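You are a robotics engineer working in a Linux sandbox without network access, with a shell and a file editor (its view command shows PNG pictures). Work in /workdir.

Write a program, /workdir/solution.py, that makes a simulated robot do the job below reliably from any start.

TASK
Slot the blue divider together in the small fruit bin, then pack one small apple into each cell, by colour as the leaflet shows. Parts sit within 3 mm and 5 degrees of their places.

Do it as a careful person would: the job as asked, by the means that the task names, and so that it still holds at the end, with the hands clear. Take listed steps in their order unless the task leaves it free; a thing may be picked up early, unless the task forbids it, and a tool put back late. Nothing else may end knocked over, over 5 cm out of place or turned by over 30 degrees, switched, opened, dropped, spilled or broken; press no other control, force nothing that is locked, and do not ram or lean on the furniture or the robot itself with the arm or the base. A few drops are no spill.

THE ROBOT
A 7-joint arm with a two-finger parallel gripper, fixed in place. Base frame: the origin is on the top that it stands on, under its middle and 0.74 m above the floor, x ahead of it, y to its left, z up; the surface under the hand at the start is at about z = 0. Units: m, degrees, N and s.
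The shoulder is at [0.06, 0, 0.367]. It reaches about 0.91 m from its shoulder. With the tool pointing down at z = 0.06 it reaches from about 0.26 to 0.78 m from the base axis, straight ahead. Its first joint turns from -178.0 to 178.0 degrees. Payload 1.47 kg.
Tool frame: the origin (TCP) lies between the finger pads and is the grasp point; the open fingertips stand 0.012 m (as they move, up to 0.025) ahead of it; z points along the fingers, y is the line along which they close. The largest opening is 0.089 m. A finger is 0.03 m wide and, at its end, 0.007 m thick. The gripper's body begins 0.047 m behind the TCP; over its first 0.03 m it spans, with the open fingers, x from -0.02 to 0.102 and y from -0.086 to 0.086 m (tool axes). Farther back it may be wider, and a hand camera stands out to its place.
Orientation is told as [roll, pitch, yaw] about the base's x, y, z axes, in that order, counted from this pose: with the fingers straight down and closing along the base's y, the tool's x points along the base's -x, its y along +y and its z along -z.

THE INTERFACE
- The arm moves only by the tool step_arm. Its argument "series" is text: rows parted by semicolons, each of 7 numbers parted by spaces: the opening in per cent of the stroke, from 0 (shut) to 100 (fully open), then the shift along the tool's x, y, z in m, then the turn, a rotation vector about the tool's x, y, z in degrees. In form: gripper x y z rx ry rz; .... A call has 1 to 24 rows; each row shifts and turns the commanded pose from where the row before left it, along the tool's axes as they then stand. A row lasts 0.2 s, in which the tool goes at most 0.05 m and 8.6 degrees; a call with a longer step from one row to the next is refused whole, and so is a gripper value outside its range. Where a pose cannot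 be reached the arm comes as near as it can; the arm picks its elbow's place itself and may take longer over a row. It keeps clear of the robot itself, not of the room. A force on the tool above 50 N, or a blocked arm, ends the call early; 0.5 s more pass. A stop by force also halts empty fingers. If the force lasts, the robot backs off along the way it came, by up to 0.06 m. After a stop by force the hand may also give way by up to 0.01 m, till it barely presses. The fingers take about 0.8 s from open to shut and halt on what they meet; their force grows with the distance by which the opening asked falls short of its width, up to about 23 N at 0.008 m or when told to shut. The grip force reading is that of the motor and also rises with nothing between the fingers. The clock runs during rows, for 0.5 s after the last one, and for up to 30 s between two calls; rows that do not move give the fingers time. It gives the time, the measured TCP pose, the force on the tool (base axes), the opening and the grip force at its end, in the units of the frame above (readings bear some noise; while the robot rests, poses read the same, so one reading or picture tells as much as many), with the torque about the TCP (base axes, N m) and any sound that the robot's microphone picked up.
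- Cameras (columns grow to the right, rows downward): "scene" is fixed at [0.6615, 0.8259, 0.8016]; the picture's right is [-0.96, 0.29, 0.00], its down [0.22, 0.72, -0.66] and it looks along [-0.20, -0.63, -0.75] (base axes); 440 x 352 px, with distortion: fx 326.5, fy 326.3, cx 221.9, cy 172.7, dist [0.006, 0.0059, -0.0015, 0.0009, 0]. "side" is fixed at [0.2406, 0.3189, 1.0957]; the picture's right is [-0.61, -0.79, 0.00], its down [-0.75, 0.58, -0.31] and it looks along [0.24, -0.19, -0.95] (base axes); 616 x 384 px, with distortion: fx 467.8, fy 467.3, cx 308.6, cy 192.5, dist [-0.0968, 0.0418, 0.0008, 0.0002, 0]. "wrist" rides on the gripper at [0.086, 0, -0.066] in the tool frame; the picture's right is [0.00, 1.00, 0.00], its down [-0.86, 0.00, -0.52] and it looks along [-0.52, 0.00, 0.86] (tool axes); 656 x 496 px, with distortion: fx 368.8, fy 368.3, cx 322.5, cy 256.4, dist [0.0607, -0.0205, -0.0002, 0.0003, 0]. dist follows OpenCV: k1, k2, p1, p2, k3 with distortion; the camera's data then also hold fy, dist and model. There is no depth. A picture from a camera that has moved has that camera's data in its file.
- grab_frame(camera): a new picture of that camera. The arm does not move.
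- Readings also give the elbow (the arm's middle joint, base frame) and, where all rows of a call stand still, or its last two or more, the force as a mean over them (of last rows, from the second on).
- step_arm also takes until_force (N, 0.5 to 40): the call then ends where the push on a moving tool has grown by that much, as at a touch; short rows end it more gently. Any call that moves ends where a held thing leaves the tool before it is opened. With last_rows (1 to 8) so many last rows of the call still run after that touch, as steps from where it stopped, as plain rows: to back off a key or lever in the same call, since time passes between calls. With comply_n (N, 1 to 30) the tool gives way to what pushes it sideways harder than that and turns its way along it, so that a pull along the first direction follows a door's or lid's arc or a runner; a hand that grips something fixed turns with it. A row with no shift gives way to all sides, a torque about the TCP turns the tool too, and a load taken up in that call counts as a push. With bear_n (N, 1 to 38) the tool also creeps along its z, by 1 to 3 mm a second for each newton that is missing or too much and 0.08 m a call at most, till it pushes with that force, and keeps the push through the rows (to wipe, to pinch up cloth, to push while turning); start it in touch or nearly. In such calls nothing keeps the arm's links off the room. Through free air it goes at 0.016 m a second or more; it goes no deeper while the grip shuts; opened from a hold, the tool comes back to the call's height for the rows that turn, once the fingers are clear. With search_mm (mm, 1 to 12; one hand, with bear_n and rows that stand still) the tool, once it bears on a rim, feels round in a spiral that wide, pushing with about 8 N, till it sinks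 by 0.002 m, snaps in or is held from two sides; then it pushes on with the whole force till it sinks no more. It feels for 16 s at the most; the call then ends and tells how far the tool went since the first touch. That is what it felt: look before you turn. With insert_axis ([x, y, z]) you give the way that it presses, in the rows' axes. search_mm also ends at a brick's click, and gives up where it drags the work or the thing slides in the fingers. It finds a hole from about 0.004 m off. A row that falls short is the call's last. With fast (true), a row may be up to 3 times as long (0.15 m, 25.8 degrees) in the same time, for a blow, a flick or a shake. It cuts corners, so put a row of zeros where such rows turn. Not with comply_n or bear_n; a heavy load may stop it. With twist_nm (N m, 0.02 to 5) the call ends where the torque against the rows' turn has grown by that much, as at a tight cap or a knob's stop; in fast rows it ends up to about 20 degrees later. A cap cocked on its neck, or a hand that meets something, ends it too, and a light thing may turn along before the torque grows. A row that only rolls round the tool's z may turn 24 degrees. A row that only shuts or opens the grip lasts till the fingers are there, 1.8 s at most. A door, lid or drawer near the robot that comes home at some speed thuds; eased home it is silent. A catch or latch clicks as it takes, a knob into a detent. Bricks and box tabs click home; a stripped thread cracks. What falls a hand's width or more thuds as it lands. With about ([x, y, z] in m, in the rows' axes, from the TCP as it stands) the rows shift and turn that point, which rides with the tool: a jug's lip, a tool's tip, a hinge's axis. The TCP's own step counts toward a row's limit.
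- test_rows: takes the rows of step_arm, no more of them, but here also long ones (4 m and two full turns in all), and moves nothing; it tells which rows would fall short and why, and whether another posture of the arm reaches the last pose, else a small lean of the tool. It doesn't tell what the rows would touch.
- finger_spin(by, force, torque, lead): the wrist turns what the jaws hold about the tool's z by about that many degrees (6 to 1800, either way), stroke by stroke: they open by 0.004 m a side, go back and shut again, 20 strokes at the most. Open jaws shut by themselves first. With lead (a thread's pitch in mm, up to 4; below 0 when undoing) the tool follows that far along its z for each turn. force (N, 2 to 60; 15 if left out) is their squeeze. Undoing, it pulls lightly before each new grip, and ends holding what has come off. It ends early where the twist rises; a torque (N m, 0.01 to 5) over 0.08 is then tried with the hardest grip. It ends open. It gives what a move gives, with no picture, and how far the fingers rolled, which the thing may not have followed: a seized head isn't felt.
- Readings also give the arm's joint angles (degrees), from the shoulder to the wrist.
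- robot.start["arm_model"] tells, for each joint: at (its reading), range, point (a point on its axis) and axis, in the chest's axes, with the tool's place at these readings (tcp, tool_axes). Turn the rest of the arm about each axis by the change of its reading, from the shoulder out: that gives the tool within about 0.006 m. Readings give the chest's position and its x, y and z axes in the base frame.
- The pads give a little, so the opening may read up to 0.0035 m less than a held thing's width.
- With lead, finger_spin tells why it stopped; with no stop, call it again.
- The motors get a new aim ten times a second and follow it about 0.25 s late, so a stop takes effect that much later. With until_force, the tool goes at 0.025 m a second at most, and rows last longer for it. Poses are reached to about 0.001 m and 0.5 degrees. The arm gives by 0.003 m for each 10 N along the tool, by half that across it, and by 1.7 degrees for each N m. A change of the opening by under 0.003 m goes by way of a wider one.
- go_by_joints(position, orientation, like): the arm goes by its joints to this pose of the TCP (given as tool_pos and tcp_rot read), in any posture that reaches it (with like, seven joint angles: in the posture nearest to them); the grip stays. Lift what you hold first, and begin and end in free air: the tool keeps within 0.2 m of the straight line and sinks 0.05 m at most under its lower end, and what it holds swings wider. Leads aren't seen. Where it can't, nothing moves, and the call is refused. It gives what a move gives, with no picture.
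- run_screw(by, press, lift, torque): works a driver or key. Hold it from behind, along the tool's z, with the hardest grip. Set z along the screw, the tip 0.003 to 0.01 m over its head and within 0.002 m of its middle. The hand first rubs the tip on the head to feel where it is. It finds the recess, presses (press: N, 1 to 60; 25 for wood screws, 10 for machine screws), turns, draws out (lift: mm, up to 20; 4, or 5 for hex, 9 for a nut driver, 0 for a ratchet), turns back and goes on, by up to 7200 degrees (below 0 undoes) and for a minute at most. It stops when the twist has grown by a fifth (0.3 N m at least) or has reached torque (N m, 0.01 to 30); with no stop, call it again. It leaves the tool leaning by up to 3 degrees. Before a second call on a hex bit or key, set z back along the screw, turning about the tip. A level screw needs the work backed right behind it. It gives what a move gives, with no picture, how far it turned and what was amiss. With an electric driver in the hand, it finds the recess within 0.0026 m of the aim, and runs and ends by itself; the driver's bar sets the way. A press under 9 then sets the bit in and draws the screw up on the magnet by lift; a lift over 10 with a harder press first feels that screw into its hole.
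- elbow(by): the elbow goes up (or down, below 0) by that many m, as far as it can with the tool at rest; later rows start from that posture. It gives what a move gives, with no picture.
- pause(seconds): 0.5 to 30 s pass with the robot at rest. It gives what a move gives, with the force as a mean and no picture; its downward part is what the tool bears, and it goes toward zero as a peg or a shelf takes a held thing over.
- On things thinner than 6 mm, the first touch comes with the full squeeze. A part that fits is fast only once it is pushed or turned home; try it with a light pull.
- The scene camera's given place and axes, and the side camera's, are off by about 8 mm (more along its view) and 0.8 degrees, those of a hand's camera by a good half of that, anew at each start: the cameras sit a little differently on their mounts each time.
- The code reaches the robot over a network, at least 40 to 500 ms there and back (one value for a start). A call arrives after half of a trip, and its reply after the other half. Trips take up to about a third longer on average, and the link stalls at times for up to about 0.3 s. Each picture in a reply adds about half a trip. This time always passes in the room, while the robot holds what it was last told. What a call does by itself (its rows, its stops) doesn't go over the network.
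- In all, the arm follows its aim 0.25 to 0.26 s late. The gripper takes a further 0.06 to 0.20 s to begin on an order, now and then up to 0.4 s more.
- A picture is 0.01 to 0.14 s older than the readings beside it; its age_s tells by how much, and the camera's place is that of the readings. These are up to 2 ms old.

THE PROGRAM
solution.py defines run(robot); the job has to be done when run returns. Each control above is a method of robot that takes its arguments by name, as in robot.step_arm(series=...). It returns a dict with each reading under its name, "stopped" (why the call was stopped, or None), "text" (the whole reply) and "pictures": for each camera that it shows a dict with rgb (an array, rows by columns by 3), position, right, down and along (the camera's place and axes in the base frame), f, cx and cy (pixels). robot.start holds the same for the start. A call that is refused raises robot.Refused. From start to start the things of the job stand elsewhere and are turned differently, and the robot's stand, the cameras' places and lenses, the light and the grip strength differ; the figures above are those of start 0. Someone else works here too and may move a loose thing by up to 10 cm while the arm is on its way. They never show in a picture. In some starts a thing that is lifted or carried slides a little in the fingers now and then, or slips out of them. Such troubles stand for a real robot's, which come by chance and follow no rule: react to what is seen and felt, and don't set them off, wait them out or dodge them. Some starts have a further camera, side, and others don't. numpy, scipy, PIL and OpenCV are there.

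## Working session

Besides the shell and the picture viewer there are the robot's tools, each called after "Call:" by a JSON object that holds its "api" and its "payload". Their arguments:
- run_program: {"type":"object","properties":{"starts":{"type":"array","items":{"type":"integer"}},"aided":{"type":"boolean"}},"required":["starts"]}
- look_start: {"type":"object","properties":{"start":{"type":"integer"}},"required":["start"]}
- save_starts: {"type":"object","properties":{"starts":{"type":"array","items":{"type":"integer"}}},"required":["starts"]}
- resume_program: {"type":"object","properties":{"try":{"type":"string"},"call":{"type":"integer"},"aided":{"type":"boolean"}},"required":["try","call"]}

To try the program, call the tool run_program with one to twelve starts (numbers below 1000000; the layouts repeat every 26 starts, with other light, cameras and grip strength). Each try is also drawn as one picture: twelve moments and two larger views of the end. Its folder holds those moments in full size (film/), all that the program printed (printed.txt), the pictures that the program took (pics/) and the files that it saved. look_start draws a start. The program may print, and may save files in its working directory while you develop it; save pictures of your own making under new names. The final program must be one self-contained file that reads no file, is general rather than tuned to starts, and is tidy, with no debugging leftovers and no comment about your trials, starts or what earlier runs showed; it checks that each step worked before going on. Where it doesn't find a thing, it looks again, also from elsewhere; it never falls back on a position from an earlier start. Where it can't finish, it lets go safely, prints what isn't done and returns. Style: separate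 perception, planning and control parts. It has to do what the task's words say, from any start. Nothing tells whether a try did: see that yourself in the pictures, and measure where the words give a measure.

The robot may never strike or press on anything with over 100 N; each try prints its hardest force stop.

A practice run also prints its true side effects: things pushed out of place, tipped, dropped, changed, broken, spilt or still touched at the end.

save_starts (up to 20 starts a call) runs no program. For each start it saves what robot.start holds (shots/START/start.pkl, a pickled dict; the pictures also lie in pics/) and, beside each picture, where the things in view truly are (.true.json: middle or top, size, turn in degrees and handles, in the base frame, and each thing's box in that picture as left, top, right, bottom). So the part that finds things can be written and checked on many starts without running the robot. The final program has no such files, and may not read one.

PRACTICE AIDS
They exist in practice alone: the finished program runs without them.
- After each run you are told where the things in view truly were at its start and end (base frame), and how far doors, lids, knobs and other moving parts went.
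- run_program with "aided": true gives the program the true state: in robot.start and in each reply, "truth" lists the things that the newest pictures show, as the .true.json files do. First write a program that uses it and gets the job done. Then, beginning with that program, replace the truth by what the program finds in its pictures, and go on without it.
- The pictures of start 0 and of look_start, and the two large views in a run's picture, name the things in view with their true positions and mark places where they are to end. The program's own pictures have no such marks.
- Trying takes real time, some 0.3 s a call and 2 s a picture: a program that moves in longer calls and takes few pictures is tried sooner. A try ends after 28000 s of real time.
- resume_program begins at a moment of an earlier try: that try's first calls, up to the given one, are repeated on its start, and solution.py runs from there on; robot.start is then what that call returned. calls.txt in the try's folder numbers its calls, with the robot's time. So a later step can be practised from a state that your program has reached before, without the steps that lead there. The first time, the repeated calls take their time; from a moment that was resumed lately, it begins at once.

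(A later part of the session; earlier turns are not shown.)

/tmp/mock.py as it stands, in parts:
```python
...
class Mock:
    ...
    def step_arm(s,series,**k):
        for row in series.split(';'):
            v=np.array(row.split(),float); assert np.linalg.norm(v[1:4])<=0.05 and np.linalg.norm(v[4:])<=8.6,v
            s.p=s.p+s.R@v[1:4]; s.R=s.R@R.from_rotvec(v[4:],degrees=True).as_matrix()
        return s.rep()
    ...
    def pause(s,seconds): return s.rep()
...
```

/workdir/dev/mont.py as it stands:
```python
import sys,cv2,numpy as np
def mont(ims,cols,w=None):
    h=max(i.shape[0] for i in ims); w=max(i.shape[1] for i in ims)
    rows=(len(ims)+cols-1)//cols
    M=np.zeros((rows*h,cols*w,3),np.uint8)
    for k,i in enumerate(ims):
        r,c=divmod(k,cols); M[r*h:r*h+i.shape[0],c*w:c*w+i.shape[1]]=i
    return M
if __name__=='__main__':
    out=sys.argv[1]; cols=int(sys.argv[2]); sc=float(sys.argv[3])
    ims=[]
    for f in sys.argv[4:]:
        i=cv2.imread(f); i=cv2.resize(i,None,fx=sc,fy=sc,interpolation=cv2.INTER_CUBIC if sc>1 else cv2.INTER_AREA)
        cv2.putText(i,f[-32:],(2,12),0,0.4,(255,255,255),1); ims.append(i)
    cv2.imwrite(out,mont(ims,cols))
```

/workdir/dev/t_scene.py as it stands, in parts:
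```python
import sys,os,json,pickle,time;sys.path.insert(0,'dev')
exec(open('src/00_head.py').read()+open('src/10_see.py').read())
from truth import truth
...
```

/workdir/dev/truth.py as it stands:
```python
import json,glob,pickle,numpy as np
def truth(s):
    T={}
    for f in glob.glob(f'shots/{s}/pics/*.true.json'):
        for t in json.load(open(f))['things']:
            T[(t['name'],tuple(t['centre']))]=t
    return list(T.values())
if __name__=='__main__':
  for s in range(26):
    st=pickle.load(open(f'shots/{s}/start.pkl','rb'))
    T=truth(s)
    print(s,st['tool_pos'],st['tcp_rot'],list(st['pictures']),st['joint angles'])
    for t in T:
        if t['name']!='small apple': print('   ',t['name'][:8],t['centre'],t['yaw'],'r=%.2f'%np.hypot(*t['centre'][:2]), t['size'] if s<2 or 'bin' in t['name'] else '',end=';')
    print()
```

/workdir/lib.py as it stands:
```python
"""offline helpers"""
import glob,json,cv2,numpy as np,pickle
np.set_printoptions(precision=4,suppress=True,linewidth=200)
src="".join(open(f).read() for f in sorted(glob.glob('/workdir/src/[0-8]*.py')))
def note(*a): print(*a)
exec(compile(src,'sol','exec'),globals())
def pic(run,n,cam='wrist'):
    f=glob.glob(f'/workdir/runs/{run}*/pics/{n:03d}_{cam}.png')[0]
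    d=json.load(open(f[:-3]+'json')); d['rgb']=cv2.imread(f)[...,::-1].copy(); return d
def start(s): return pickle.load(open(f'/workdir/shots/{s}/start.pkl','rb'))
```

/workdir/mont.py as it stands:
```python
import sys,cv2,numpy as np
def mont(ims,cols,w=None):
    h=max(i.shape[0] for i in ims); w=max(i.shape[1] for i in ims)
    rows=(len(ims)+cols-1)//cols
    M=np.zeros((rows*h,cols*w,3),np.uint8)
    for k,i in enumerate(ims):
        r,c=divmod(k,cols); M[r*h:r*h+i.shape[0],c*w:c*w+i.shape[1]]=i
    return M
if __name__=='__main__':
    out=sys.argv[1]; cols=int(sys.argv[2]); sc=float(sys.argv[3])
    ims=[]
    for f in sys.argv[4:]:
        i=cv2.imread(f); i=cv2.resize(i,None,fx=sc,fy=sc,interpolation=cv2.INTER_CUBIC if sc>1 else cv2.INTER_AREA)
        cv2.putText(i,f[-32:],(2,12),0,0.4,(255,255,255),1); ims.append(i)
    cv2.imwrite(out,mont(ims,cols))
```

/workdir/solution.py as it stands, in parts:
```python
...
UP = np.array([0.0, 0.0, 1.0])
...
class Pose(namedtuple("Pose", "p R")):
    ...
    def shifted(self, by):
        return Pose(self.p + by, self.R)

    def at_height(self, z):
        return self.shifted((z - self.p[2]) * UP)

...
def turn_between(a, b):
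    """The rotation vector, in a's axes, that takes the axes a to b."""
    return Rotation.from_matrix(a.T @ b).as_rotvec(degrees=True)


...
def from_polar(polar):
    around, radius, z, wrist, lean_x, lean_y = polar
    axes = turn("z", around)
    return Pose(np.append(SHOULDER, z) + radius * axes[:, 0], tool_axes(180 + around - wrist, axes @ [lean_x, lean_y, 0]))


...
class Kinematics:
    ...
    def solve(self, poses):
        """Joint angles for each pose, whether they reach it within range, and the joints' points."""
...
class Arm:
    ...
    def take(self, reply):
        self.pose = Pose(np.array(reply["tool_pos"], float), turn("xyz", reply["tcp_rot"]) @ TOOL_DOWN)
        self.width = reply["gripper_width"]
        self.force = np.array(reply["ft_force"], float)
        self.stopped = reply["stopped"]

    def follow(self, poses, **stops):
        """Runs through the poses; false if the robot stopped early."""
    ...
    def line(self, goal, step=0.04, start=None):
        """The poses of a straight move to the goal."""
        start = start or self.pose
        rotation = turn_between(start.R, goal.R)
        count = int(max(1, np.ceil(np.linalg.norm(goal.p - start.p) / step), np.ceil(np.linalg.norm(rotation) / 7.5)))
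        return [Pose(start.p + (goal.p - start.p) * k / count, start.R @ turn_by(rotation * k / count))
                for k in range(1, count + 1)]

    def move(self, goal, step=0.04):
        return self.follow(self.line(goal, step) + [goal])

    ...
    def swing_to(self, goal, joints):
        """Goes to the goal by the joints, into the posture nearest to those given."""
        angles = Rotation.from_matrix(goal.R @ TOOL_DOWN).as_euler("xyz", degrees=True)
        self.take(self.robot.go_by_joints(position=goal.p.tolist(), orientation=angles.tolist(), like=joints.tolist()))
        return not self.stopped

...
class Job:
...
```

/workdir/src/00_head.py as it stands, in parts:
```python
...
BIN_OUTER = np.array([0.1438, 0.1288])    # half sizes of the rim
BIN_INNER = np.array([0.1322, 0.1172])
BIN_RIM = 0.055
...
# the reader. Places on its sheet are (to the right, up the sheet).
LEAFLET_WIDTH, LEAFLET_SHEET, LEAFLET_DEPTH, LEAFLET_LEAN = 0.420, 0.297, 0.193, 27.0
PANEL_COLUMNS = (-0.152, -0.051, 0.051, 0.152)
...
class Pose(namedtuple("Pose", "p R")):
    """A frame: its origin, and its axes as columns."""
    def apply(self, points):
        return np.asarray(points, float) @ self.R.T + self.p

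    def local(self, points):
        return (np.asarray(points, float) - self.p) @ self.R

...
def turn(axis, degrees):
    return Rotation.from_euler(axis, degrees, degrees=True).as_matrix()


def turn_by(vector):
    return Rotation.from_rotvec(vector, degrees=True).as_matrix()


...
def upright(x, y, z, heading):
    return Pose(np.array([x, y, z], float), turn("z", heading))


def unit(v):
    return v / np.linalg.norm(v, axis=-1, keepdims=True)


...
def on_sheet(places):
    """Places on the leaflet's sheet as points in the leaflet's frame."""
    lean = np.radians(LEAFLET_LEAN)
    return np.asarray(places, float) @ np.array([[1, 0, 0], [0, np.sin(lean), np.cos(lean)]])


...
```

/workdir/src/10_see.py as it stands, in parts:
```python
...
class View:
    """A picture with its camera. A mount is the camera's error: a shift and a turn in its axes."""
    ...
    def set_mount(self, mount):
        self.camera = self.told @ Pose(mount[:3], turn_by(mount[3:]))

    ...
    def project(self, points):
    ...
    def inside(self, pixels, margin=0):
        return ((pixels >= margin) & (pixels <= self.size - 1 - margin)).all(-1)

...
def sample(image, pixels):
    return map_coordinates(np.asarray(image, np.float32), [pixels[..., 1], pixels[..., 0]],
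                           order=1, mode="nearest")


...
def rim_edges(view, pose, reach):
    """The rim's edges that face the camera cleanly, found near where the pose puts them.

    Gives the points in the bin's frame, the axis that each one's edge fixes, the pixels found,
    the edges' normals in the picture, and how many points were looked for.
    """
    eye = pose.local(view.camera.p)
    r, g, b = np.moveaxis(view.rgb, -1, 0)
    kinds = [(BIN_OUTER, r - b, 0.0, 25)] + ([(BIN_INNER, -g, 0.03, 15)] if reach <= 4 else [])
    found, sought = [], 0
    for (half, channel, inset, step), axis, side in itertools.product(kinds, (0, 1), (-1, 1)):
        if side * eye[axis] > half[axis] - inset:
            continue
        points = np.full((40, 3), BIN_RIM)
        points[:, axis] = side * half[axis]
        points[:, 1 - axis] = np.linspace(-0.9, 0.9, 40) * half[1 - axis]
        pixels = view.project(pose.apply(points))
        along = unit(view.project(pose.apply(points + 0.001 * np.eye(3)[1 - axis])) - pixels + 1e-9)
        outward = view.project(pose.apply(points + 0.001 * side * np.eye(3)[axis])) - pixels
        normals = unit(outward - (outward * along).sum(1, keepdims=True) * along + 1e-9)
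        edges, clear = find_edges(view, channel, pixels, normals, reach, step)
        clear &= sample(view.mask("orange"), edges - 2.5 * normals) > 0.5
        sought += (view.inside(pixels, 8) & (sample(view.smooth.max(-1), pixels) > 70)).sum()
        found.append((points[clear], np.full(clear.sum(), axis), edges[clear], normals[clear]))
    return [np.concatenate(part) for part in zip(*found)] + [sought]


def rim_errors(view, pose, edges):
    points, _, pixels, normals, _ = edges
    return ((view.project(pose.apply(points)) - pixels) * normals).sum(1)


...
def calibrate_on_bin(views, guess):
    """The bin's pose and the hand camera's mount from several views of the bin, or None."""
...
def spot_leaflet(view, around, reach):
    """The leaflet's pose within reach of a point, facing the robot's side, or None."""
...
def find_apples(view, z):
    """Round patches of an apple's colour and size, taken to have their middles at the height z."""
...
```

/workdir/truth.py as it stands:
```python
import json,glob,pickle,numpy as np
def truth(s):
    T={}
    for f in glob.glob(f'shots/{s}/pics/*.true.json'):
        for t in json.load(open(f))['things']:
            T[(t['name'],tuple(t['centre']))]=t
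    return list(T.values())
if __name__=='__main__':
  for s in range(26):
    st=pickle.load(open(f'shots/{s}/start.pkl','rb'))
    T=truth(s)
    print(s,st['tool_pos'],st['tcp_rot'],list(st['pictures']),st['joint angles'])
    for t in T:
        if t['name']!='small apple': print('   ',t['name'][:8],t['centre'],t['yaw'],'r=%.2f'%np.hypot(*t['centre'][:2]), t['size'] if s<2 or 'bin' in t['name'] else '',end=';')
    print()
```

```bash
cd /workdir && cat > /tmp/c3.py <<'EOF'
import sys; sys.path.insert(0,'/workdir')
from lib import *
import lib
REF={}
for s in (2,27,41,59):
    L=pickle.load(open(f'runs/011_start{s}/log.pkl','rb'))
    b=[t for t in L[0][2] if 'bin' in t['name']][0]
    V=[View(l[1]) for l in L if l[0] in('bin',)]
    pose,m=calibrate_on_bin(V[:1]+V[1:3]+V[4:6]+V[9:],upright(*b['centre'][:2],0,b['yaw']))
    for v in V: v.set_mount(m)
    E=[rim_edges(v,pose,3) for v in V]
    n=len(V); told=[v.told for v in V]
    x0=np.r_[pose.p,pose.heading,m,np.zeros(5),np.zeros(6*n)]
    def err(x):
        P=upright(*x[:4]); out=[]
        for k,(v,e) in enumerate(zip(V,E)):
            d=x[15+6*k:21+6*k]
            v.told=told[k]@Pose(d[:3],turn_by(d[3:])); v.set_mount(x[4:10])
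            pts=e[0].copy(); ax=e[1]; i=np.arange(len(ax)); val=pts[i,ax]; outer=np.abs(np.abs(val)-BIN_OUTER[ax])<1e-6
            pts[i,ax]+=np.sign(val)*np.where(outer,x[10+ax],x[12+ax]); pts[:,2]+=np.where(outer,0,x[14])
            out.append(rim_errors(v,P,(pts,)+tuple(e[1:]))/0.5)
        return np.concatenate(out+[x[15:]/np.tile([0.00015]*3+[0.04]*3,n)])
    f=least_squares(err,x0,loss='soft_l1',x_scale=np.r_[[.001]*3,.3,[.001]*3,[.2]*3,[.0003]*5,np.tile([0.0002]*3+[0.04]*3,n)])
    print(s,f.x[:10],f.x[10:15]*1000,'rms px',0.5*f.fun[:-6*n].std(),'nuis',f.x[15:].reshape(-1,6).std(0)*[1e3,1e3,1e3,1,1,1])
    REF[s]=f.x[:10]
pickle.dump(REF,open('dev/ref.pkl','wb'))
EOF
time python3 /tmp/c3.py | cut -c1-270
```

```text
2 [ 0.3245 -0.1686 -0.0001 94.674   0.0009 -0.002   0.0058 -0.2424 -0.0795  0.4027] [-0.0318 -0.0837 -0.0526 -0.0354  0.5209] rms px 0.15035009360086565 nuis [0.0525 0.043  0.06   0.0319 0.0297 0.0137]
27 [  0.4152  -0.2645  -0.0004 -21.8307   0.0005   0.0026   0.0059   0.5629   0.4439  -0.3294] [0.062  0.0292 0.1835 0.1329 0.6029] rms px 0.11518826994871963 nuis [0.0897 0.035  0.09   0.0227 0.0179 0.0113]
41 [   0.5833    0.1198   -0.0002 -135.3395    0.0067   -0.0043    0.0041    0.0896    0.1132   -0.2223] [ 0.0557 -0.0257 -0.0478 -0.0864  0.5888] rms px 0.1666319729488991 nuis [0.0617 0.0407 0.1051 0.0122 0.0211 0.0207]
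59 [   0.3618    0.2778    0.0001 -178.4814   -0.0014    0.003     0.0006    0.134     0.3139   -0.2007] [-0.086  -0.1343  0.0016  0.0007  0.5801] rms px 0.21443590493047052 nuis [0.0637 0.0403 0.1162 0.0274 0.0429 0.0171]
real	0m18.603s
user	0m23.714s
sys	0m0.184s
```

```bash
cd /workdir && python3 - <<'EOF'
s=open('src/10_see.py').read()
s=s.replace('''    kinds = [(BIN_OUTER, r - b, 0.0, 25)] + ([(BIN_INNER, -g, 0.03, 15)] if reach <= 4 else [])''','''    kinds = [(BIN_OUTER, BIN_RIM - 0.0003, r - b, 0.0, 25), (BIN_INNER, BIN_RIM + 0.0003, -g, 0.03, 15)]''')
s=s.replace('''    for (half, channel, inset, step), axis, side in itertools.product(kinds, (0, 1), (-1, 1)):''','''    for (half, z, channel, inset, step), axis, side in itertools.product(kinds[:2 if reach <= 4 else 1], (0, 1), (-1, 1)):''')
s=s.replace("points = np.full((40, 3), BIN_RIM)","points = np.full((40, 3), z)")
open('src/10_see.py','w').write(s)
EOF
cat > /tmp/c4.py <<'EOF'
import sys; sys.path.insert(0,'/workdir')
from lib import *
REF=pickle.load(open('dev/ref.pkl','rb'))
D={}
for s in (2,27,41,59):
    L=pickle.load(open(f'runs/011_start{s}/log.pkl','rb'))
    D[s]=[View(l[1]) for l in L if l[0] in('bin',)]
for sub in ([0,1,2,6,9,10],[0,1,2,8],[0,1,6,9],[0,1,2,6,11],[0,1,2,3,8],[0,1,2,3,9,10],[0,1,2,3,8,9,10],list(range(12))):
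    print(sub)
    for s in D:
        r=REF[s]
        o=calibrate_on_bin([D[s][k] for k in sub],upright(r[0]+.004,r[1]-.003,0,r[3]+1))
        if o is None: print('  none');continue
        p,m=o
        e=lambda X: (Pose(m[:3],turn_by(m[3:])).apply(X)-Pose(r[4:7],turn_by(r[7:])).apply(X))*1000
        print('  ',s,'dh %.2f'%(p.heading-r[3]),'dp',np.round((p.p-r[:3])*1000,1),'near',np.round(e([0,0.04,0.1]),1),'far',np.round(e([0,0.04,0.3]),1),'dr',np.round(m[3:]-r[7:],2))
EOF
time python3 /tmp/c4.py | cut -c1-270
```

```text
[0, 1, 2, 6, 9, 10]
   2 dh -0.02 dp [-0.3 -0.  -0.9] near [ 0.3 -0.4  0.9] far [ 0.2 -0.2  0.9] dr [-0.06 -0.02  0.01]
   27 dh -0.03 dp [-0.   0.1  0.3] near [-0.2  0.2  0.3] far [-0.2  0.   0.3] dr [0.05 0.02 0.05]
   41 dh 0.02 dp [-0.1  0.   0.4] near [ 0.   0.  -0.2] far [-0.   0.  -0.2] dr [-0.01 -0.02 -0.02]
   59 dh 0.04 dp [ 0.4  0.2 -0.1] near [-0.1 -0.3  0.1] far [ 0.1 -0.1  0.1] dr [-0.04  0.07 -0.02]
[0, 1, 2, 8]
   2 dh 0.00 dp [-0.3 -0.2 -0.3] near [-0.  -0.4  0.3] far [-0.  -0.2  0.3] dr [-0.07  0.    0.01]
   27 dh -0.10 dp [0.2 0.2 0.9] near [ 0.   0.5 -0.3] far [-0.2  0.3 -0.3] dr [ 0.07 -0.05  0.09]
   41 dh 0.01 dp [-0.1  0.   0.2] near [-0.1 -0.1  0. ] far [-0.  0.  0.] dr [-0.04  0.02 -0.01]
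   59 dh 0.05 dp [-0.   0.1 -0.2] near [ 0.1 -0.2  0.4] far [ 0.  -0.3  0.4] dr [ 0.02 -0.03 -0.04]
[0, 1, 6, 9]
   2 dh -0.19 dp [-0.3  0.   0.2] near [0.1 0.3 0.1] far [-0.1  0.3  0.1] dr [ 0.   -0.06  0.17]
   27 dh 0.12 dp [-0.   0.2 -0.4] near [-0.2 -0.3  0.8] far [ 0.  -0.4  0.8] dr [ 0.03  0.07 -0.09]
   41 dh -0.08 dp [-0.1  0.   1.1] near [ 0.   0.5 -0.8] far [-0.2  0.4 -0.8] dr [ 0.04 -0.05  0.07]
   59 dh -0.07 dp [0.4 0.1 0.1] near [-0.4 -0.3 -0.1] far [-0.1 -0.  -0.1] dr [-0.07  0.08  0.07]
[0, 1, 2, 6, 11]
   2 dh -0.01 dp [-0.2 -0.  -0.3] near [ 0.4 -0.1  0.3] far [0.2 0.  0.3] dr [-0.03 -0.06  0.  ]
   27 dh -0.08 dp [-0.1  0.2  0.2] near [-0.5  0.1  0.4] far [-0.3  0.   0.4] dr [0.03 0.04 0.11]
   41 dh 0.02 dp [-0.1  0.   0.6] near [-0.1  0.1 -0.5] far [-0.1  0.1 -0.5] dr [-0.02 -0.   -0.01]
   59 dh 0.06 dp [0.4 0.1 0.1] near [ 0.1 -0.  -0. ] far [ 0.2 -0.  -0. ] dr [ 0.    0.04 -0.05]
[0, 1, 2, 3, 8]
   2 dh -0.01 dp [-0.2 -0.2 -0.3] near [ 0.  -0.5  0.2] far [-0.  -0.2  0.2] dr [-0.09 -0.01  0.01]
   27 dh -0.09 dp [0.1 0.2 0.4] near [-0.2  0.3  0.2] far [-0.2  0.1  0.2] dr [ 0.05 -0.01  0.09]
   41 dh 0.01 dp [-0.1 -0.   0.3] near [-0.1 -0.1 -0.1] far [-0.   0.1 -0.1] dr [-0.04  0.01 -0.01]
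   59 dh 0.06 dp [0.  0.1 0.2] near [ 0.  -0.   0.1] far [ 0.  -0.1  0.1] dr [ 0.04  0.   -0.05]
[0, 1, 2, 3, 9, 10]
   2 dh -0.02 dp [-0.3 -0.1 -0.4] near [ 0.1 -0.5  0.3] far [ 0.1 -0.1  0.3] dr [-0.09  0.    0.01]
   27 dh -0.04 dp [-0.   0.1  0.2] near [-0.1  0.   0.4] far [-0.1 -0.1  0.4] dr [0.02 0.   0.04]
   41 dh 0.02 dp [-0.1  0.1  0.3] near [ 0.  -0.1 -0.2] far [-0.   0.  -0.2] dr [-0.03 -0.02 -0.01]
   59 dh 0.04 dp [0.3 0.2 0.4] near [ 0.1  0.1 -0.1] far [ 0.2 -0.  -0.1] dr [ 0.04  0.05 -0.04]
[0, 1, 2, 3, 8, 9, 10]
   2 dh -0.00 dp [-0.3 -0.1 -0.1] near [-0.  -0.3  0.1] far [ 0.  -0.1  0.1] dr [-0.06  0.02  0.  ]
   27 dh -0.04 dp [-0.   0.2 -0. ] near [-0.1 -0.   0.6] far [-0.1 -0.1  0.6] dr [0.02 0.   0.04]
   41 dh 0.01 dp [-0.1  0.   0.1] near [ 0.1 -0.1  0.1] far [-0.  -0.   0.1] dr [-0.03 -0.02 -0.01]
   59 dh 0.06 dp [0.3 0.2 0.5] near [-0.2  0.2 -0.1] far [ 0.1  0.  -0.1] dr [ 0.05  0.08 -0.05]
[0, 1, 2, 3, 4, 5, 6, 7, 8, 9, 10, 11]
   2 dh -0.03 dp [-0.3 -0.1 -0.1] near [ 0.2 -0.2  0.2] far [ 0.1 -0.   0.2] dr [-0.04 -0.04  0.02]
   27 dh -0.02 dp [-0.   0.1  0.1] near [-0.3 -0.1  0.4] far [-0.2 -0.   0.4] dr [-0.01  0.05  0.04]
   41 dh 0.01 dp [-0.1  0.   0.4] near [-0.1  0.  -0.2] far [-0.1  0.1 -0.2] dr [-0.01 -0.   -0.  ]
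   59 dh 0.02 dp [ 0.3  0.1 -0.3] near [-0.1 -0.5  0.3] far [ 0.1 -0.3  0.3] dr [-0.07  0.06 -0.02]
real	1m7.909s
user	1m16.189s
sys	0m0.428s
```

```bash
cd /workdir && cat > /tmp/l1.py <<'EOF'
import sys; sys.path.insert(0,'/workdir')
from lib import *
from mont import mont
import time
REF=pickle.load(open('dev/ref.pkl','rb'))
ims=[]
for s,T in ((2,(0.61,-0.123,-90)),(41,(0.821,-0.049,-136)),(59,(0.365,0.607,-1))):
    L=pickle.load(open(f'runs/011_start{s}/log.pkl','rb'))
    v=[View(l[1],REF[s][4:]) for l in L if l[0]=='leaflet'][0]
    lf=upright(T[0],T[1],0,T[2])@upright(0,-0.0965,0,0)
    t=time.time(); f=spot_leaflet(v,lf.p,0.05); print(s,lf.local(f.p),f.heading-lf.heading,time.time()-t)
    X,Y=np.meshgrid(np.arange(-0.22,0.22,0.0005),np.arange(0.31,-0.01,-0.0005))
    px=v.project(lf.apply(on_sheet(np.stack([X,Y],-1)))).astype(np.float32)
    im=cv2.remap(v.rgb[...,::-1].astype(np.uint8),px[...,0],px[...,1],cv2.INTER_CUBIC)
    for x in np.arange(-0.2,0.21,0.05):
        c=int((x+0.22)/0.0005); im[::4,c]=(255,0,255); cv2.putText(im,'%.2f'%x,(c,10),0,0.35,(0,255,255))
    for y in np.arange(0,0.31,0.05):
        r=int((0.31-y)/0.0005); im[r,::4]=(255,0,255); cv2.putText(im,'%.2f'%y,(0,r),0,0.35,(0,255,255))
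    ims.append(im)
cv2.imwrite('/tmp/m.png',mont(ims[:2],1))
EOF
python3 /tmp/l1.py
```

```text
2 [-0.0086  0.0154  0.    ] -0.22787945206881943 17.05559539794922
41 [0.0069 0.0079 0.    ] 1.0993933512617104 15.741427421569824
59 [0.0057 0.0076 0.    ] 0.6043653059274905 16.870996713638306
```

View /tmp/m.png

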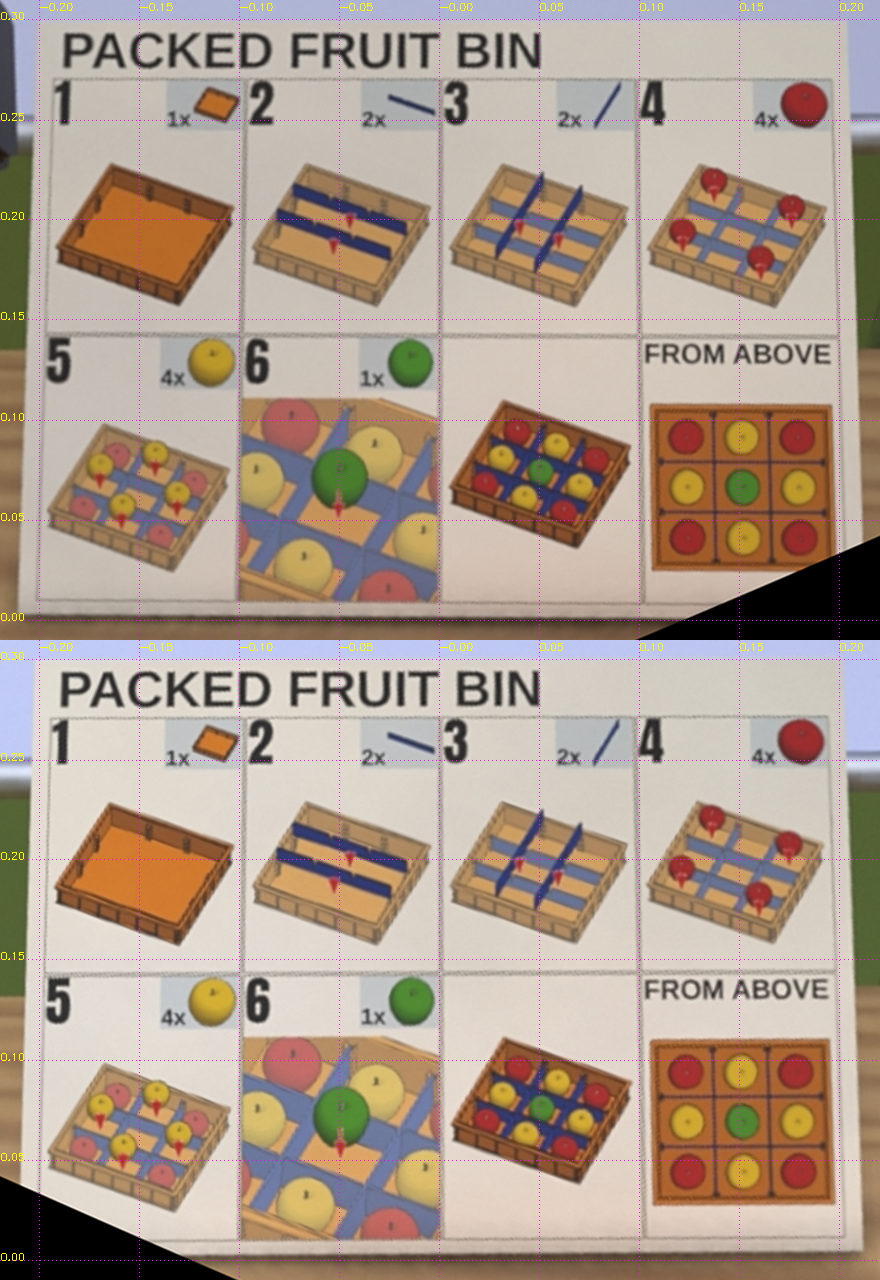

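```bash
cd /workdir && cat > /tmp/l2.py <<'EOF'
import sys; sys.path.insert(0,'/workdir')
from lib import *
import lib
from mont import mont
REF=pickle.load(open('dev/ref.pkl','rb'))
# photometric agreement of the two views of each start, as a function of lean and foot offset
X,Y=np.meshgrid(np.arange(-0.05,0.2,0.002),np.arange(0.27,0.02,-0.002))
for s,T in ((2,(0.61,-0.123,-90)),(41,(0.821,-0.049,-136)),(59,(0.365,0.607,-1))):
    L=pickle.load(open(f'runs/011_start{s}/log.pkl','rb'))
    V=[View(l[1],REF[s][4:]) for l in L if l[0]=='leaflet']
    def f(v):
        lf=upright(T[0],T[1],0,T[2]+v[2])@upright(0,-v[1]/100,0,0); a=np.radians(v[0])
        P=lf.apply(np.stack([X,Y*np.sin(a),Y*np.cos(a)],-1))
        px=[w.project(P) for w in V]; ok=V[0].inside(px[0],3)&V[1].inside(px[1],3)
        g=[sample(w.smooth[...,2],p)[ok] for w,p in zip(V,px)]
        return -np.corrcoef(*g)[0,1]
    r=minimize(f,[29,9.65,0],method='Nelder-Mead',options=dict(initial_simplex=np.array([29,9.65,0])+np.vstack([np.zeros(3),np.diag([1,.3,1])]))); print(s,r.x,r.fun)
print([t for t in L[-5][2]+L[-6][2]+L[0][2] if 'leaf' in t['name']])
from truth import truth
print([t for t in truth(2) if 'leaf' in t['name']])
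EOF
python3 /tmp/l2.py
```

```text
2 [30.7947 10.2343 -0.8482] -0.9197844837976068
41 [30.6157 10.0885  0.4921] -0.9081682651842947
59 [30.7341 10.3885  0.4963] -0.9039337144409568
[{'name': 'packing leaflet', 'centre': [0.365, 0.607, 0.133], 'size': [0.42, 0.193, 0.265], 'yaw': -1.0, 'tilt': 0, 'foot_top_z': [0.0, 0.265]}, {'name': 'packing leaflet', 'centre': [0.365, 0.607, 0.133], 'size': [0.42, 0.193, 0.265], 'yaw': -1.0, 'tilt': 0, 'foot_top_z': [0.0, 0.265]}, {'name': 'packing leaflet', 'centre': [0.365, 0.607, 0.133], 'size': [0.42, 0.193, 0.265], 'yaw': -1.0, 'tilt': 0, 'foot_top_z': [0.0, 0.265]}]
[{'name': 'packing leaflet', 'centre': [0.61, -0.123, 0.133], 'size': [0.42, 0.193, 0.265], 'yaw': -90.0, 'tilt': 0, 'foot_top_z': [0.0, 0.265], 'box': [177, 28, 340, 185]}]
```

```bash
cd /workdir && sed -i 's/LEAFLET_LEAN = 0.420, 0.297, 0.193, 27.0/LEAFLET_LEAN = 0.420, 0.308, 0.199, 30.7/' src/00_head.py && sed -i 's/-0.0965/-0.1025/; s/(2,(0.61,-0.123,-90)),(41,(0.821,-0.049,-136))/(2,(0.61,-0.123,-90.6)),(41,(0.821,-0.049,-135.6))/; /spot_leaflet/d; s/np.arange(0.31,-0.01/np.arange(0.32,-0.0/; s/0.31-y/0.32-y/' /tmp/l1.py && python3 /tmp/l1.py
```

```text
Traceback (most recent call last):
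  File "/tmp/l1.py", line 17, in <module>
    r=int((0.32-y)/0.0005); im[r,::4]=(255,0,255); cv2.putText(im,'%.2f'%y,(0,r),0,0.35,(0,255,255))
                            ~~^^^^^^^
IndexError: index 640 is out of bounds for axis 0 with size 640
```

View /tmp/m.png

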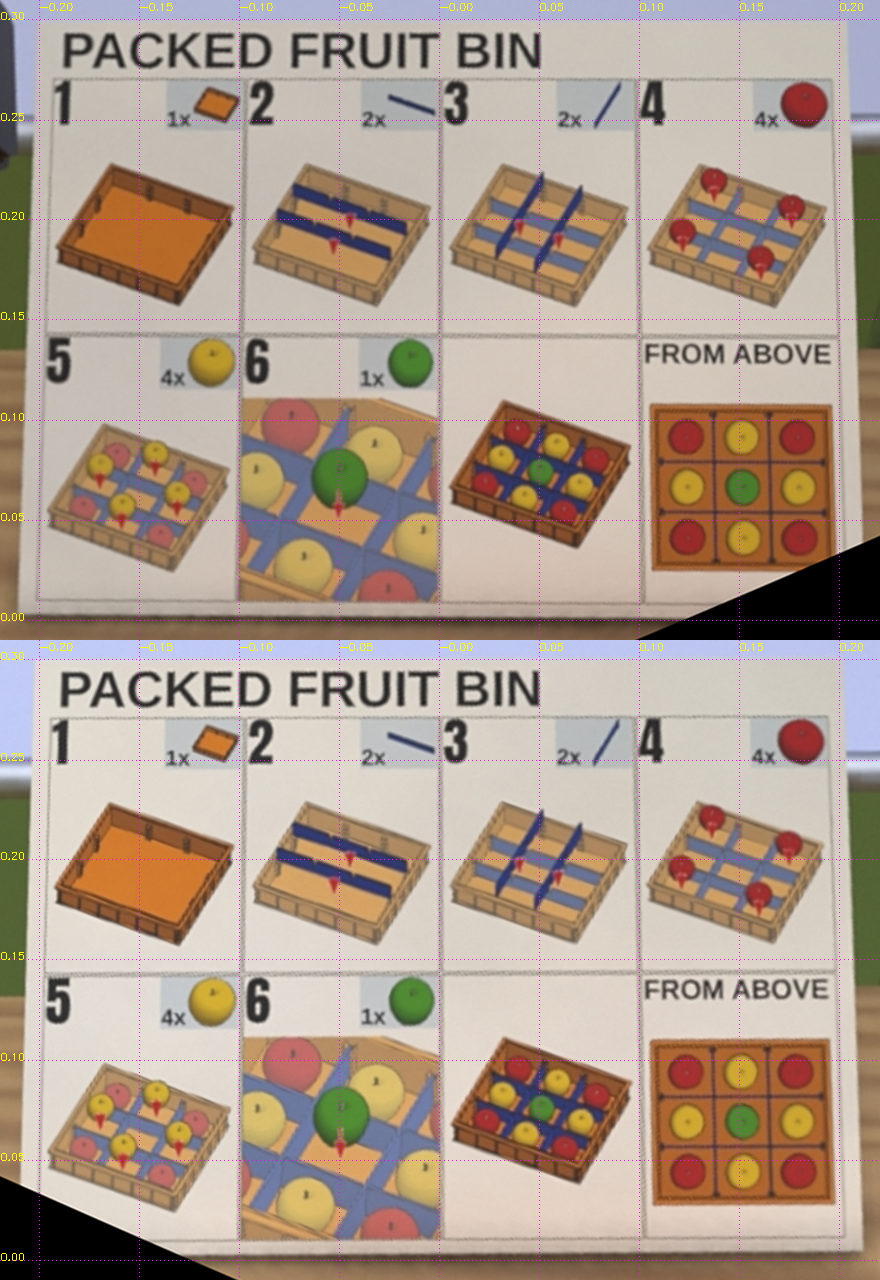

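```bash
cd /workdir && sed -i 's/np.arange(0,0.31,0.05)/np.arange(0.05,0.31,0.05)/; s/mont(ims\[:2\],1)/ims[0]\/\/2+ims[1]\/\/2/' /tmp/l1.py && python3 /tmp/l1.py
```

```text
(no output)
```

View /tmp/m.png

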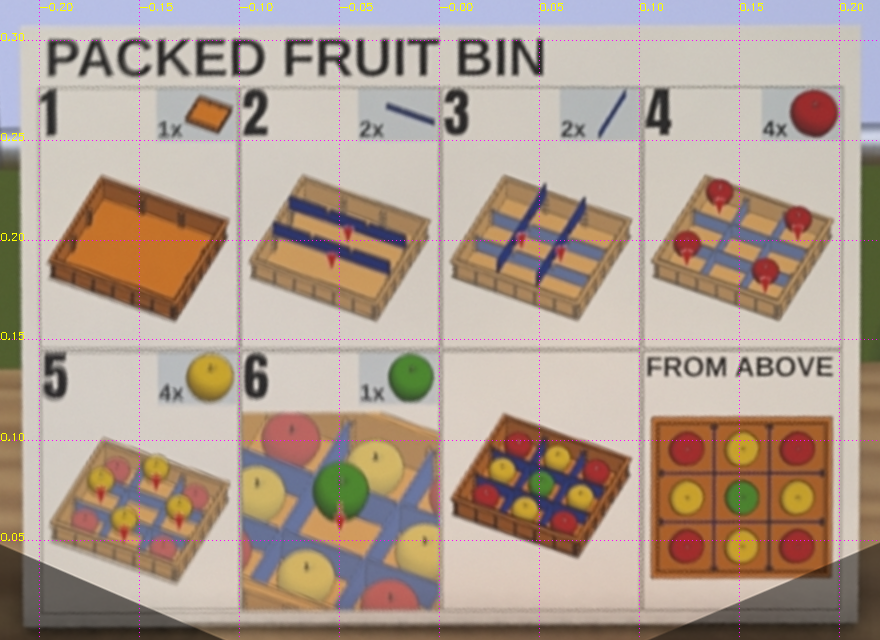

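```bash
cd /workdir && cat > /tmp/a1.py <<'EOF'
import sys; sys.path.insert(0,'/workdir')
from lib import *
from mont import mont
REF=pickle.load(open('dev/ref.pkl','rb'))
ims=[]
for s in (2,27,41,59):
    L=pickle.load(open(f'runs/011_start{s}/log.pkl','rb'))
    for l in L:
        if l[0] not in('tray','apple'): continue
        v=View(l[1],REF[s][4:]); T=[t for t in l[2] if t['name']=='small apple']
        A=find_apples(v,0.0295); out=''
        for a in A:
            t=min(T,key=lambda t:np.linalg.norm(t['centre']-a.middle))
            d=(a.middle-t['centre'])*1000; ray=unit(a.middle-v.camera.p); sl=np.degrees(np.arccos(-ray[2]))
            if sl<25 or l[0]=='tray':
                loc=turn('z',-t['yaw'])@d
                out+=' | %s%.0f° %.1f %.1f (rad %.1f)'%(a.colour[0],sl,loc[0],loc[1],d[:2]@unit(ray[:2]))
        print(s,l[0],len(A),len(T),out)
        if s in(2,41) : ims.append(v.rgb[...,::-1].astype(np.uint8))
print([ (t['size'],t['foot_top_z']) for t in T])
cv2.imwrite('/tmp/m.png',cv2.resize(mont(ims[:2]+ims[4:6],2),None,fx=1,fy=1))
EOF
python3 /tmp/a1.py
```

```text
2 tray 8 9  | r21° 2.6 -1.1 (rad 2.7) | r17° 2.8 -0.2 (rad 2.5) | r15° -0.5 0.2 (rad 0.4) | r11° 0.2 -0.9 (rad -0.5) | y21° 3.1 1.8 (rad 3.3) | y3° -1.0 0.1 (rad 0.9) | y18° 1.4 0.9 (rad 1.6) | g14° -1.3 -0.1 (rad 1.3)
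2 apple 5 9  | y1° 1.6 -0.7 (rad 1.7)
2 apple 6 9  | r1° 1.4 -0.9 (rad -0.7)
2 apple 4 9  | r1° 0.7 -0.8 (rad 0.4)
27 tray 9 9  | r14° 2.1 0.5 (rad 2.1) | r20° 3.3 -0.1 (rad 3.3) | r14° 0.5 -0.2 (rad -0.5) | r14° -0.4 -0.5 (rad 0.6) | y20° 2.1 1.4 (rad 2.5) | y19° 0.0 -2.4 (rad 2.4) | y0° 0.8 -0.9 (rad -0.5) | y19° 2.5 1.1 (rad 2.5) | g14° -0.5 0.2 (rad 0.5)
27 apple 5 9  | r25° 0.2 1.5 (rad 1.4) | y3° 0.7 -0.6 (rad 0.4)
27 apple 7 9  | r2° 1.1 -0.2 (rad 0.9) | r25° 2.7 1.0 (rad 2.6)
27 apple 3 9  | r1° 1.8 -0.2 (rad 0.9)
41 tray 9 9  | r20° 2.5 0.0 (rad 2.5) | r14° 1.4 0.5 (rad 1.5) | r15° -0.5 -0.6 (rad 0.7) | r15° 0.1 -0.2 (rad -0.2) | y19° 1.0 1.3 (rad 1.6) | y1° 0.5 -1.4 (rad 1.5) | y19° 0.7 -2.8 (rad 2.7) | y21° 2.8 1.9 (rad 3.3) | g13° 0.4 0.3 (rad -0.2)
41 apple 4 9  | y3° -0.7 -0.6 (rad 0.8)
41 apple 6 9  | r3° 0.4 -0.1 (rad -0.3)
41 apple 4 9  | r15° 0.4 -1.2 (rad 1.2) | r16° 1.3 0.7 (rad 1.2)
59 tray 9 9  | r19° 3.0 -0.9 (rad 3.0) | r14° 1.5 0.4 (rad 1.5) | r14° -0.6 -0.3 (rad 0.7) | r13° 0.7 -0.3 (rad -0.8) | y20° 2.3 1.0 (rad 2.4) | y19° 2.4 1.0 (rad 2.3) | y1° 0.3 -0.7 (rad -0.4) | y19° 0.7 -2.3 (rad 2.3) | g14° -0.9 -0.4 (rad 0.7)
59 apple 4 9  | y1° 0.9 -1.0 (rad 0.5)
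59 apple 4 9  | r25° 2.3 0.3 (rad 1.9) | r1° 0.6 -0.6 (rad 0.7)
59 apple 4 9  | r1° 1.2 -0.8 (rad 1.5) | r25° 1.1 -2.0 (rad 2.3)
[([0.052, 0.056, 0.052], [0.004, 0.056]), ([0.053, 0.054, 0.049], [0.004, 0.053]), ([0.053, 0.054, 0.049], [0.004, 0.053]), ([0.051, 0.055, 0.05], [0.004, 0.054]), ([0.052, 0.056, 0.052], [0.004, 0.056]), ([0.053, 0.054, 0.049], [0.004, 0.053]), ([0.052, 0.056, 0.052], [0.004, 0.056]), ([0.053, 0.054, 0.049], [0.004, 0.053]), ([0.052, 0.056, 0.052], [0.004, 0.056])]
```

View /tmp/m.png

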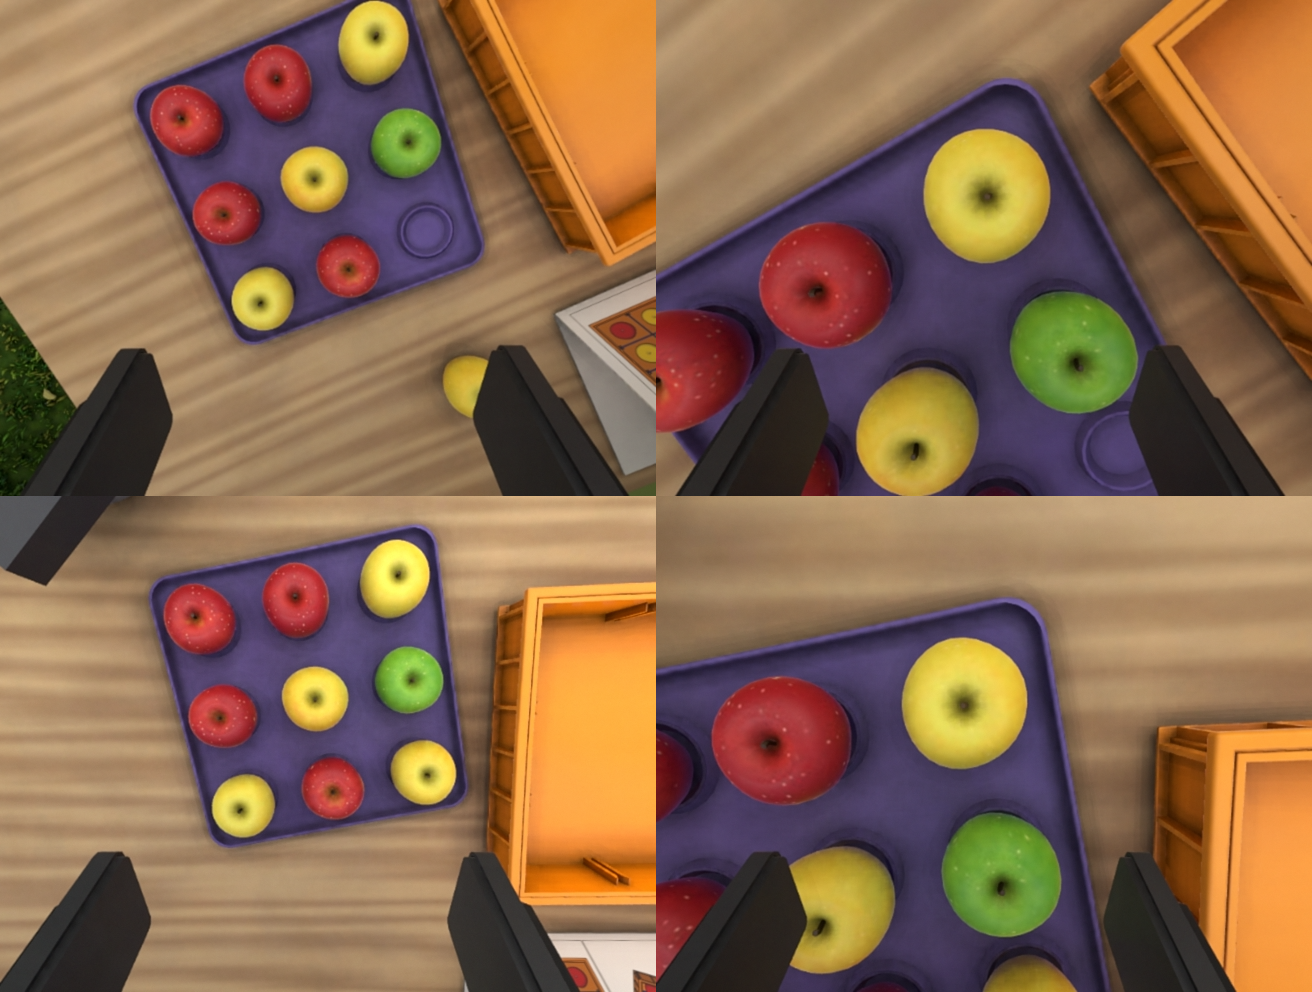

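```bash
cd /workdir && cat > /tmp/a2.py <<'EOF'
import sys; sys.path.insert(0,'/workdir')
from lib import *
from truth import truth
from collections import defaultdict
D=defaultdict(list)
for s in range(26):
    T=truth(s); A=[t for t in T if t['name']=='small apple']
    if len(A)!=9 or min(t['centre'][2] for t in A)<0.028: continue
    P=np.array([t['centre'][:2] for t in A]); c=P.mean(0)
    best=None
    for h in np.arange(0,90,0.05):
        R=turn('z',h)[:2,:2]; q=(P-c)@R; e=q-np.round(q/0.08)*0.08
        if best is None or (e**2).sum()<best[0]: best=((e**2).sum(),e@R.T)
    for t,e in zip(A,best[1]): D[tuple(t['size'])].append(turn('z',-t['yaw'])[:2,:2]@e*1000)
for k,v in D.items(): print(k,len(v),np.mean(v,0),np.std(v,0))
print(json.load(open('start0/pics/000_side.json')).keys())
EOF
python3 /tmp/a2.py; ls start0/pics
```

```text
(0.052, 0.056, 0.052) 72 [-0.4063  0.3319] [0.3366 0.3171]
(0.053, 0.054, 0.049) 72 [-0.8212  0.4594] [0.2655 0.3604]
(0.051, 0.055, 0.05) 18 [-0.7414  0.0114] [0.3064 0.2645]
dict_keys(['position', 'right', 'down', 'along', 'f', 'cx', 'cy', 'fy', 'dist', 'model', 'age_s'])
000_scene.json
000_scene.png
000_side.json
000_side.png
000_wrist.json
000_wrist.png
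```

View /workdir/start0/pics/000_side.png

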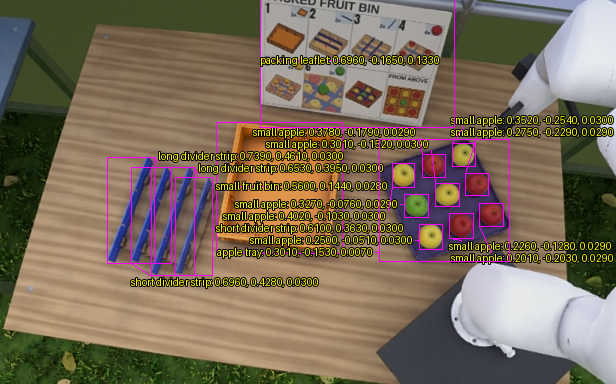

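```bash
cd /workdir && cat > dev/e5.py <<'EOF'

def run(robot):
    np.set_printoptions(precision=2, suppress=True, linewidth=200)
    f = open("log.txt", "w")
    job = Job(robot); arm = job.arm
    def show(tag, goal):
        print("%-14s" % tag, (arm.pose.p - goal.p) * 1000, goal.R @ turn_between(goal.R, arm.pose.R), arm.force, file=f, flush=True)
    arm.move(arm.pose.at_height(0.36))
    for az, r, w in ((-20, 0.33, 60), (10, 0.45, -60)):
        top = from_polar([az, r, 0.36, w, 0, 0]); goal = top.at_height(0.30)
        arm.swing_to(top, job.planner.kinematics.solve([top])[0][0]); show("swing", top)
        arm.move(goal); show("move", goal)
        for k in range(3):
            arm.take(robot.step_arm(series="100 0 0 0 0 0 0")); show("zero", goal)
        arm.take(robot.pause(seconds=2)); show("pause", goal)
        for k in range(4):
            arm.move(goal); show("again", goal)
        for k in range(3):
            arm.follow([goal] * 6); show("again long", goal)
        for d in (0.0005, 0.0005, 0.001, 0.002, -0.002, -0.001, -0.0005):
            g = arm.pose.shifted([d, 0, 0]); arm.move(g); show("x %.1f" % (d * 1000), g)
        for k in range(3):
            goal = goal.shifted(-0.03 * UP); arm.follow(arm.line(goal, 0.004), until_force=3); show("feel", goal)
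        for k in range(3):
            goal = goal.shifted(0.03 * UP); arm.follow(arm.line(goal, 0.004)); show("up", goal)
        for F in (0.5, 0.8, 1.2, 2):
            g = arm.pose.shifted(-0.012 * UP); arm.follow(arm.line(g, 0.001), until_force=F); show("F %.1f %s" % (F, bool(arm.stopped)), g)
        for k in range(3):
            r_ = robot.pause(seconds=1); print(r_["ft_force"], r_["torque"], file=f)
        arm.move(top)
    print(r_["text"], r_.keys(), file=f); f.close()
EOF
cat src/[0-8]*.py dev/e5.py > solution.py
```

```text
(no output)
```

Call:
{"api": "run_program", "payload": {"starts": [0]}}

```text
start 0: the program ran to its end; ended at 129 s after 69 calls; force stops 0; side effects: none; picture: runs/012_start0/film.png
truly, at the start (base frame, m): small fruit bin middle [0.56, 0.144, 0.028], turned -45.0 degrees; long divider strip middle [0.739, 0.461, 0.03], turned -53.0 degrees; short divider strip middle [0.696, 0.428, 0.03], turned -53.0 degrees; long divider strip middle [0.653, 0.395, 0.03], turned -53.0 degrees; short divider strip middle [0.61, 0.363, 0.03], turned -53.0 degrees; small apple middle [0.25, -0.051, 0.03], turned 71.0 degrees; small apple middle [0.226, -0.128, 0.029], turned 138.0 degrees; small apple middle [0.201, -0.203, 0.029], turned -155.0 degrees; small apple middle [0.327, -0.076, 0.029], turned -88.0 degrees; small apple middle [0.301, -0.152, 0.03], turned -21.0 degrees; small apple middle [0.275, -0.229, 0.029], turned 46.0 degrees; small apple middle [0.402, -0.103, 0.03], turned 113.0 degrees; small apple middle [0.378, -0.179, 0.029], turned -180.0 degrees; small apple middle [0.352, -0.254, 0.03], turned -113.0 degrees; apple tray middle [0.301, -0.153, 0.007], turned -109.0 degrees; packing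 leaflet middle [0.696, -0.165, 0.133], turned -137.0 degrees
truly, at the end (base frame, m): small fruit bin middle [0.56, 0.144, 0.028], turned -45.0 degrees; long divider strip middle [0.739, 0.461, 0.03], turned -53.0 degrees; short divider strip middle [0.696, 0.428, 0.03], turned -53.0 degrees; long divider strip middle [0.653, 0.395, 0.03], turned -53.0 degrees; short divider strip middle [0.61, 0.363, 0.03], turned -53.0 degrees; small apple middle [0.25, -0.051, 0.03], turned 71.0 degrees; small apple middle [0.226, -0.128, 0.029], turned 138.0 degrees; small apple middle [0.201, -0.203, 0.029], turned -155.0 degrees; small apple middle [0.327, -0.076, 0.029], turned -88.0 degrees; small apple middle [0.301, -0.152, 0.03], turned -21.0 degrees; small apple middle [0.275, -0.229, 0.029], turned 46.0 degrees; small apple middle [0.402, -0.103, 0.03], turned 113.0 degrees; small apple middle [0.378, -0.179, 0.029], turned -180.0 degrees; small apple middle [0.352, -0.254, 0.03], turned -113.0 degrees; packing leaflet middle [0.696, -0.165, 0.133], turned -137.0 degrees
```

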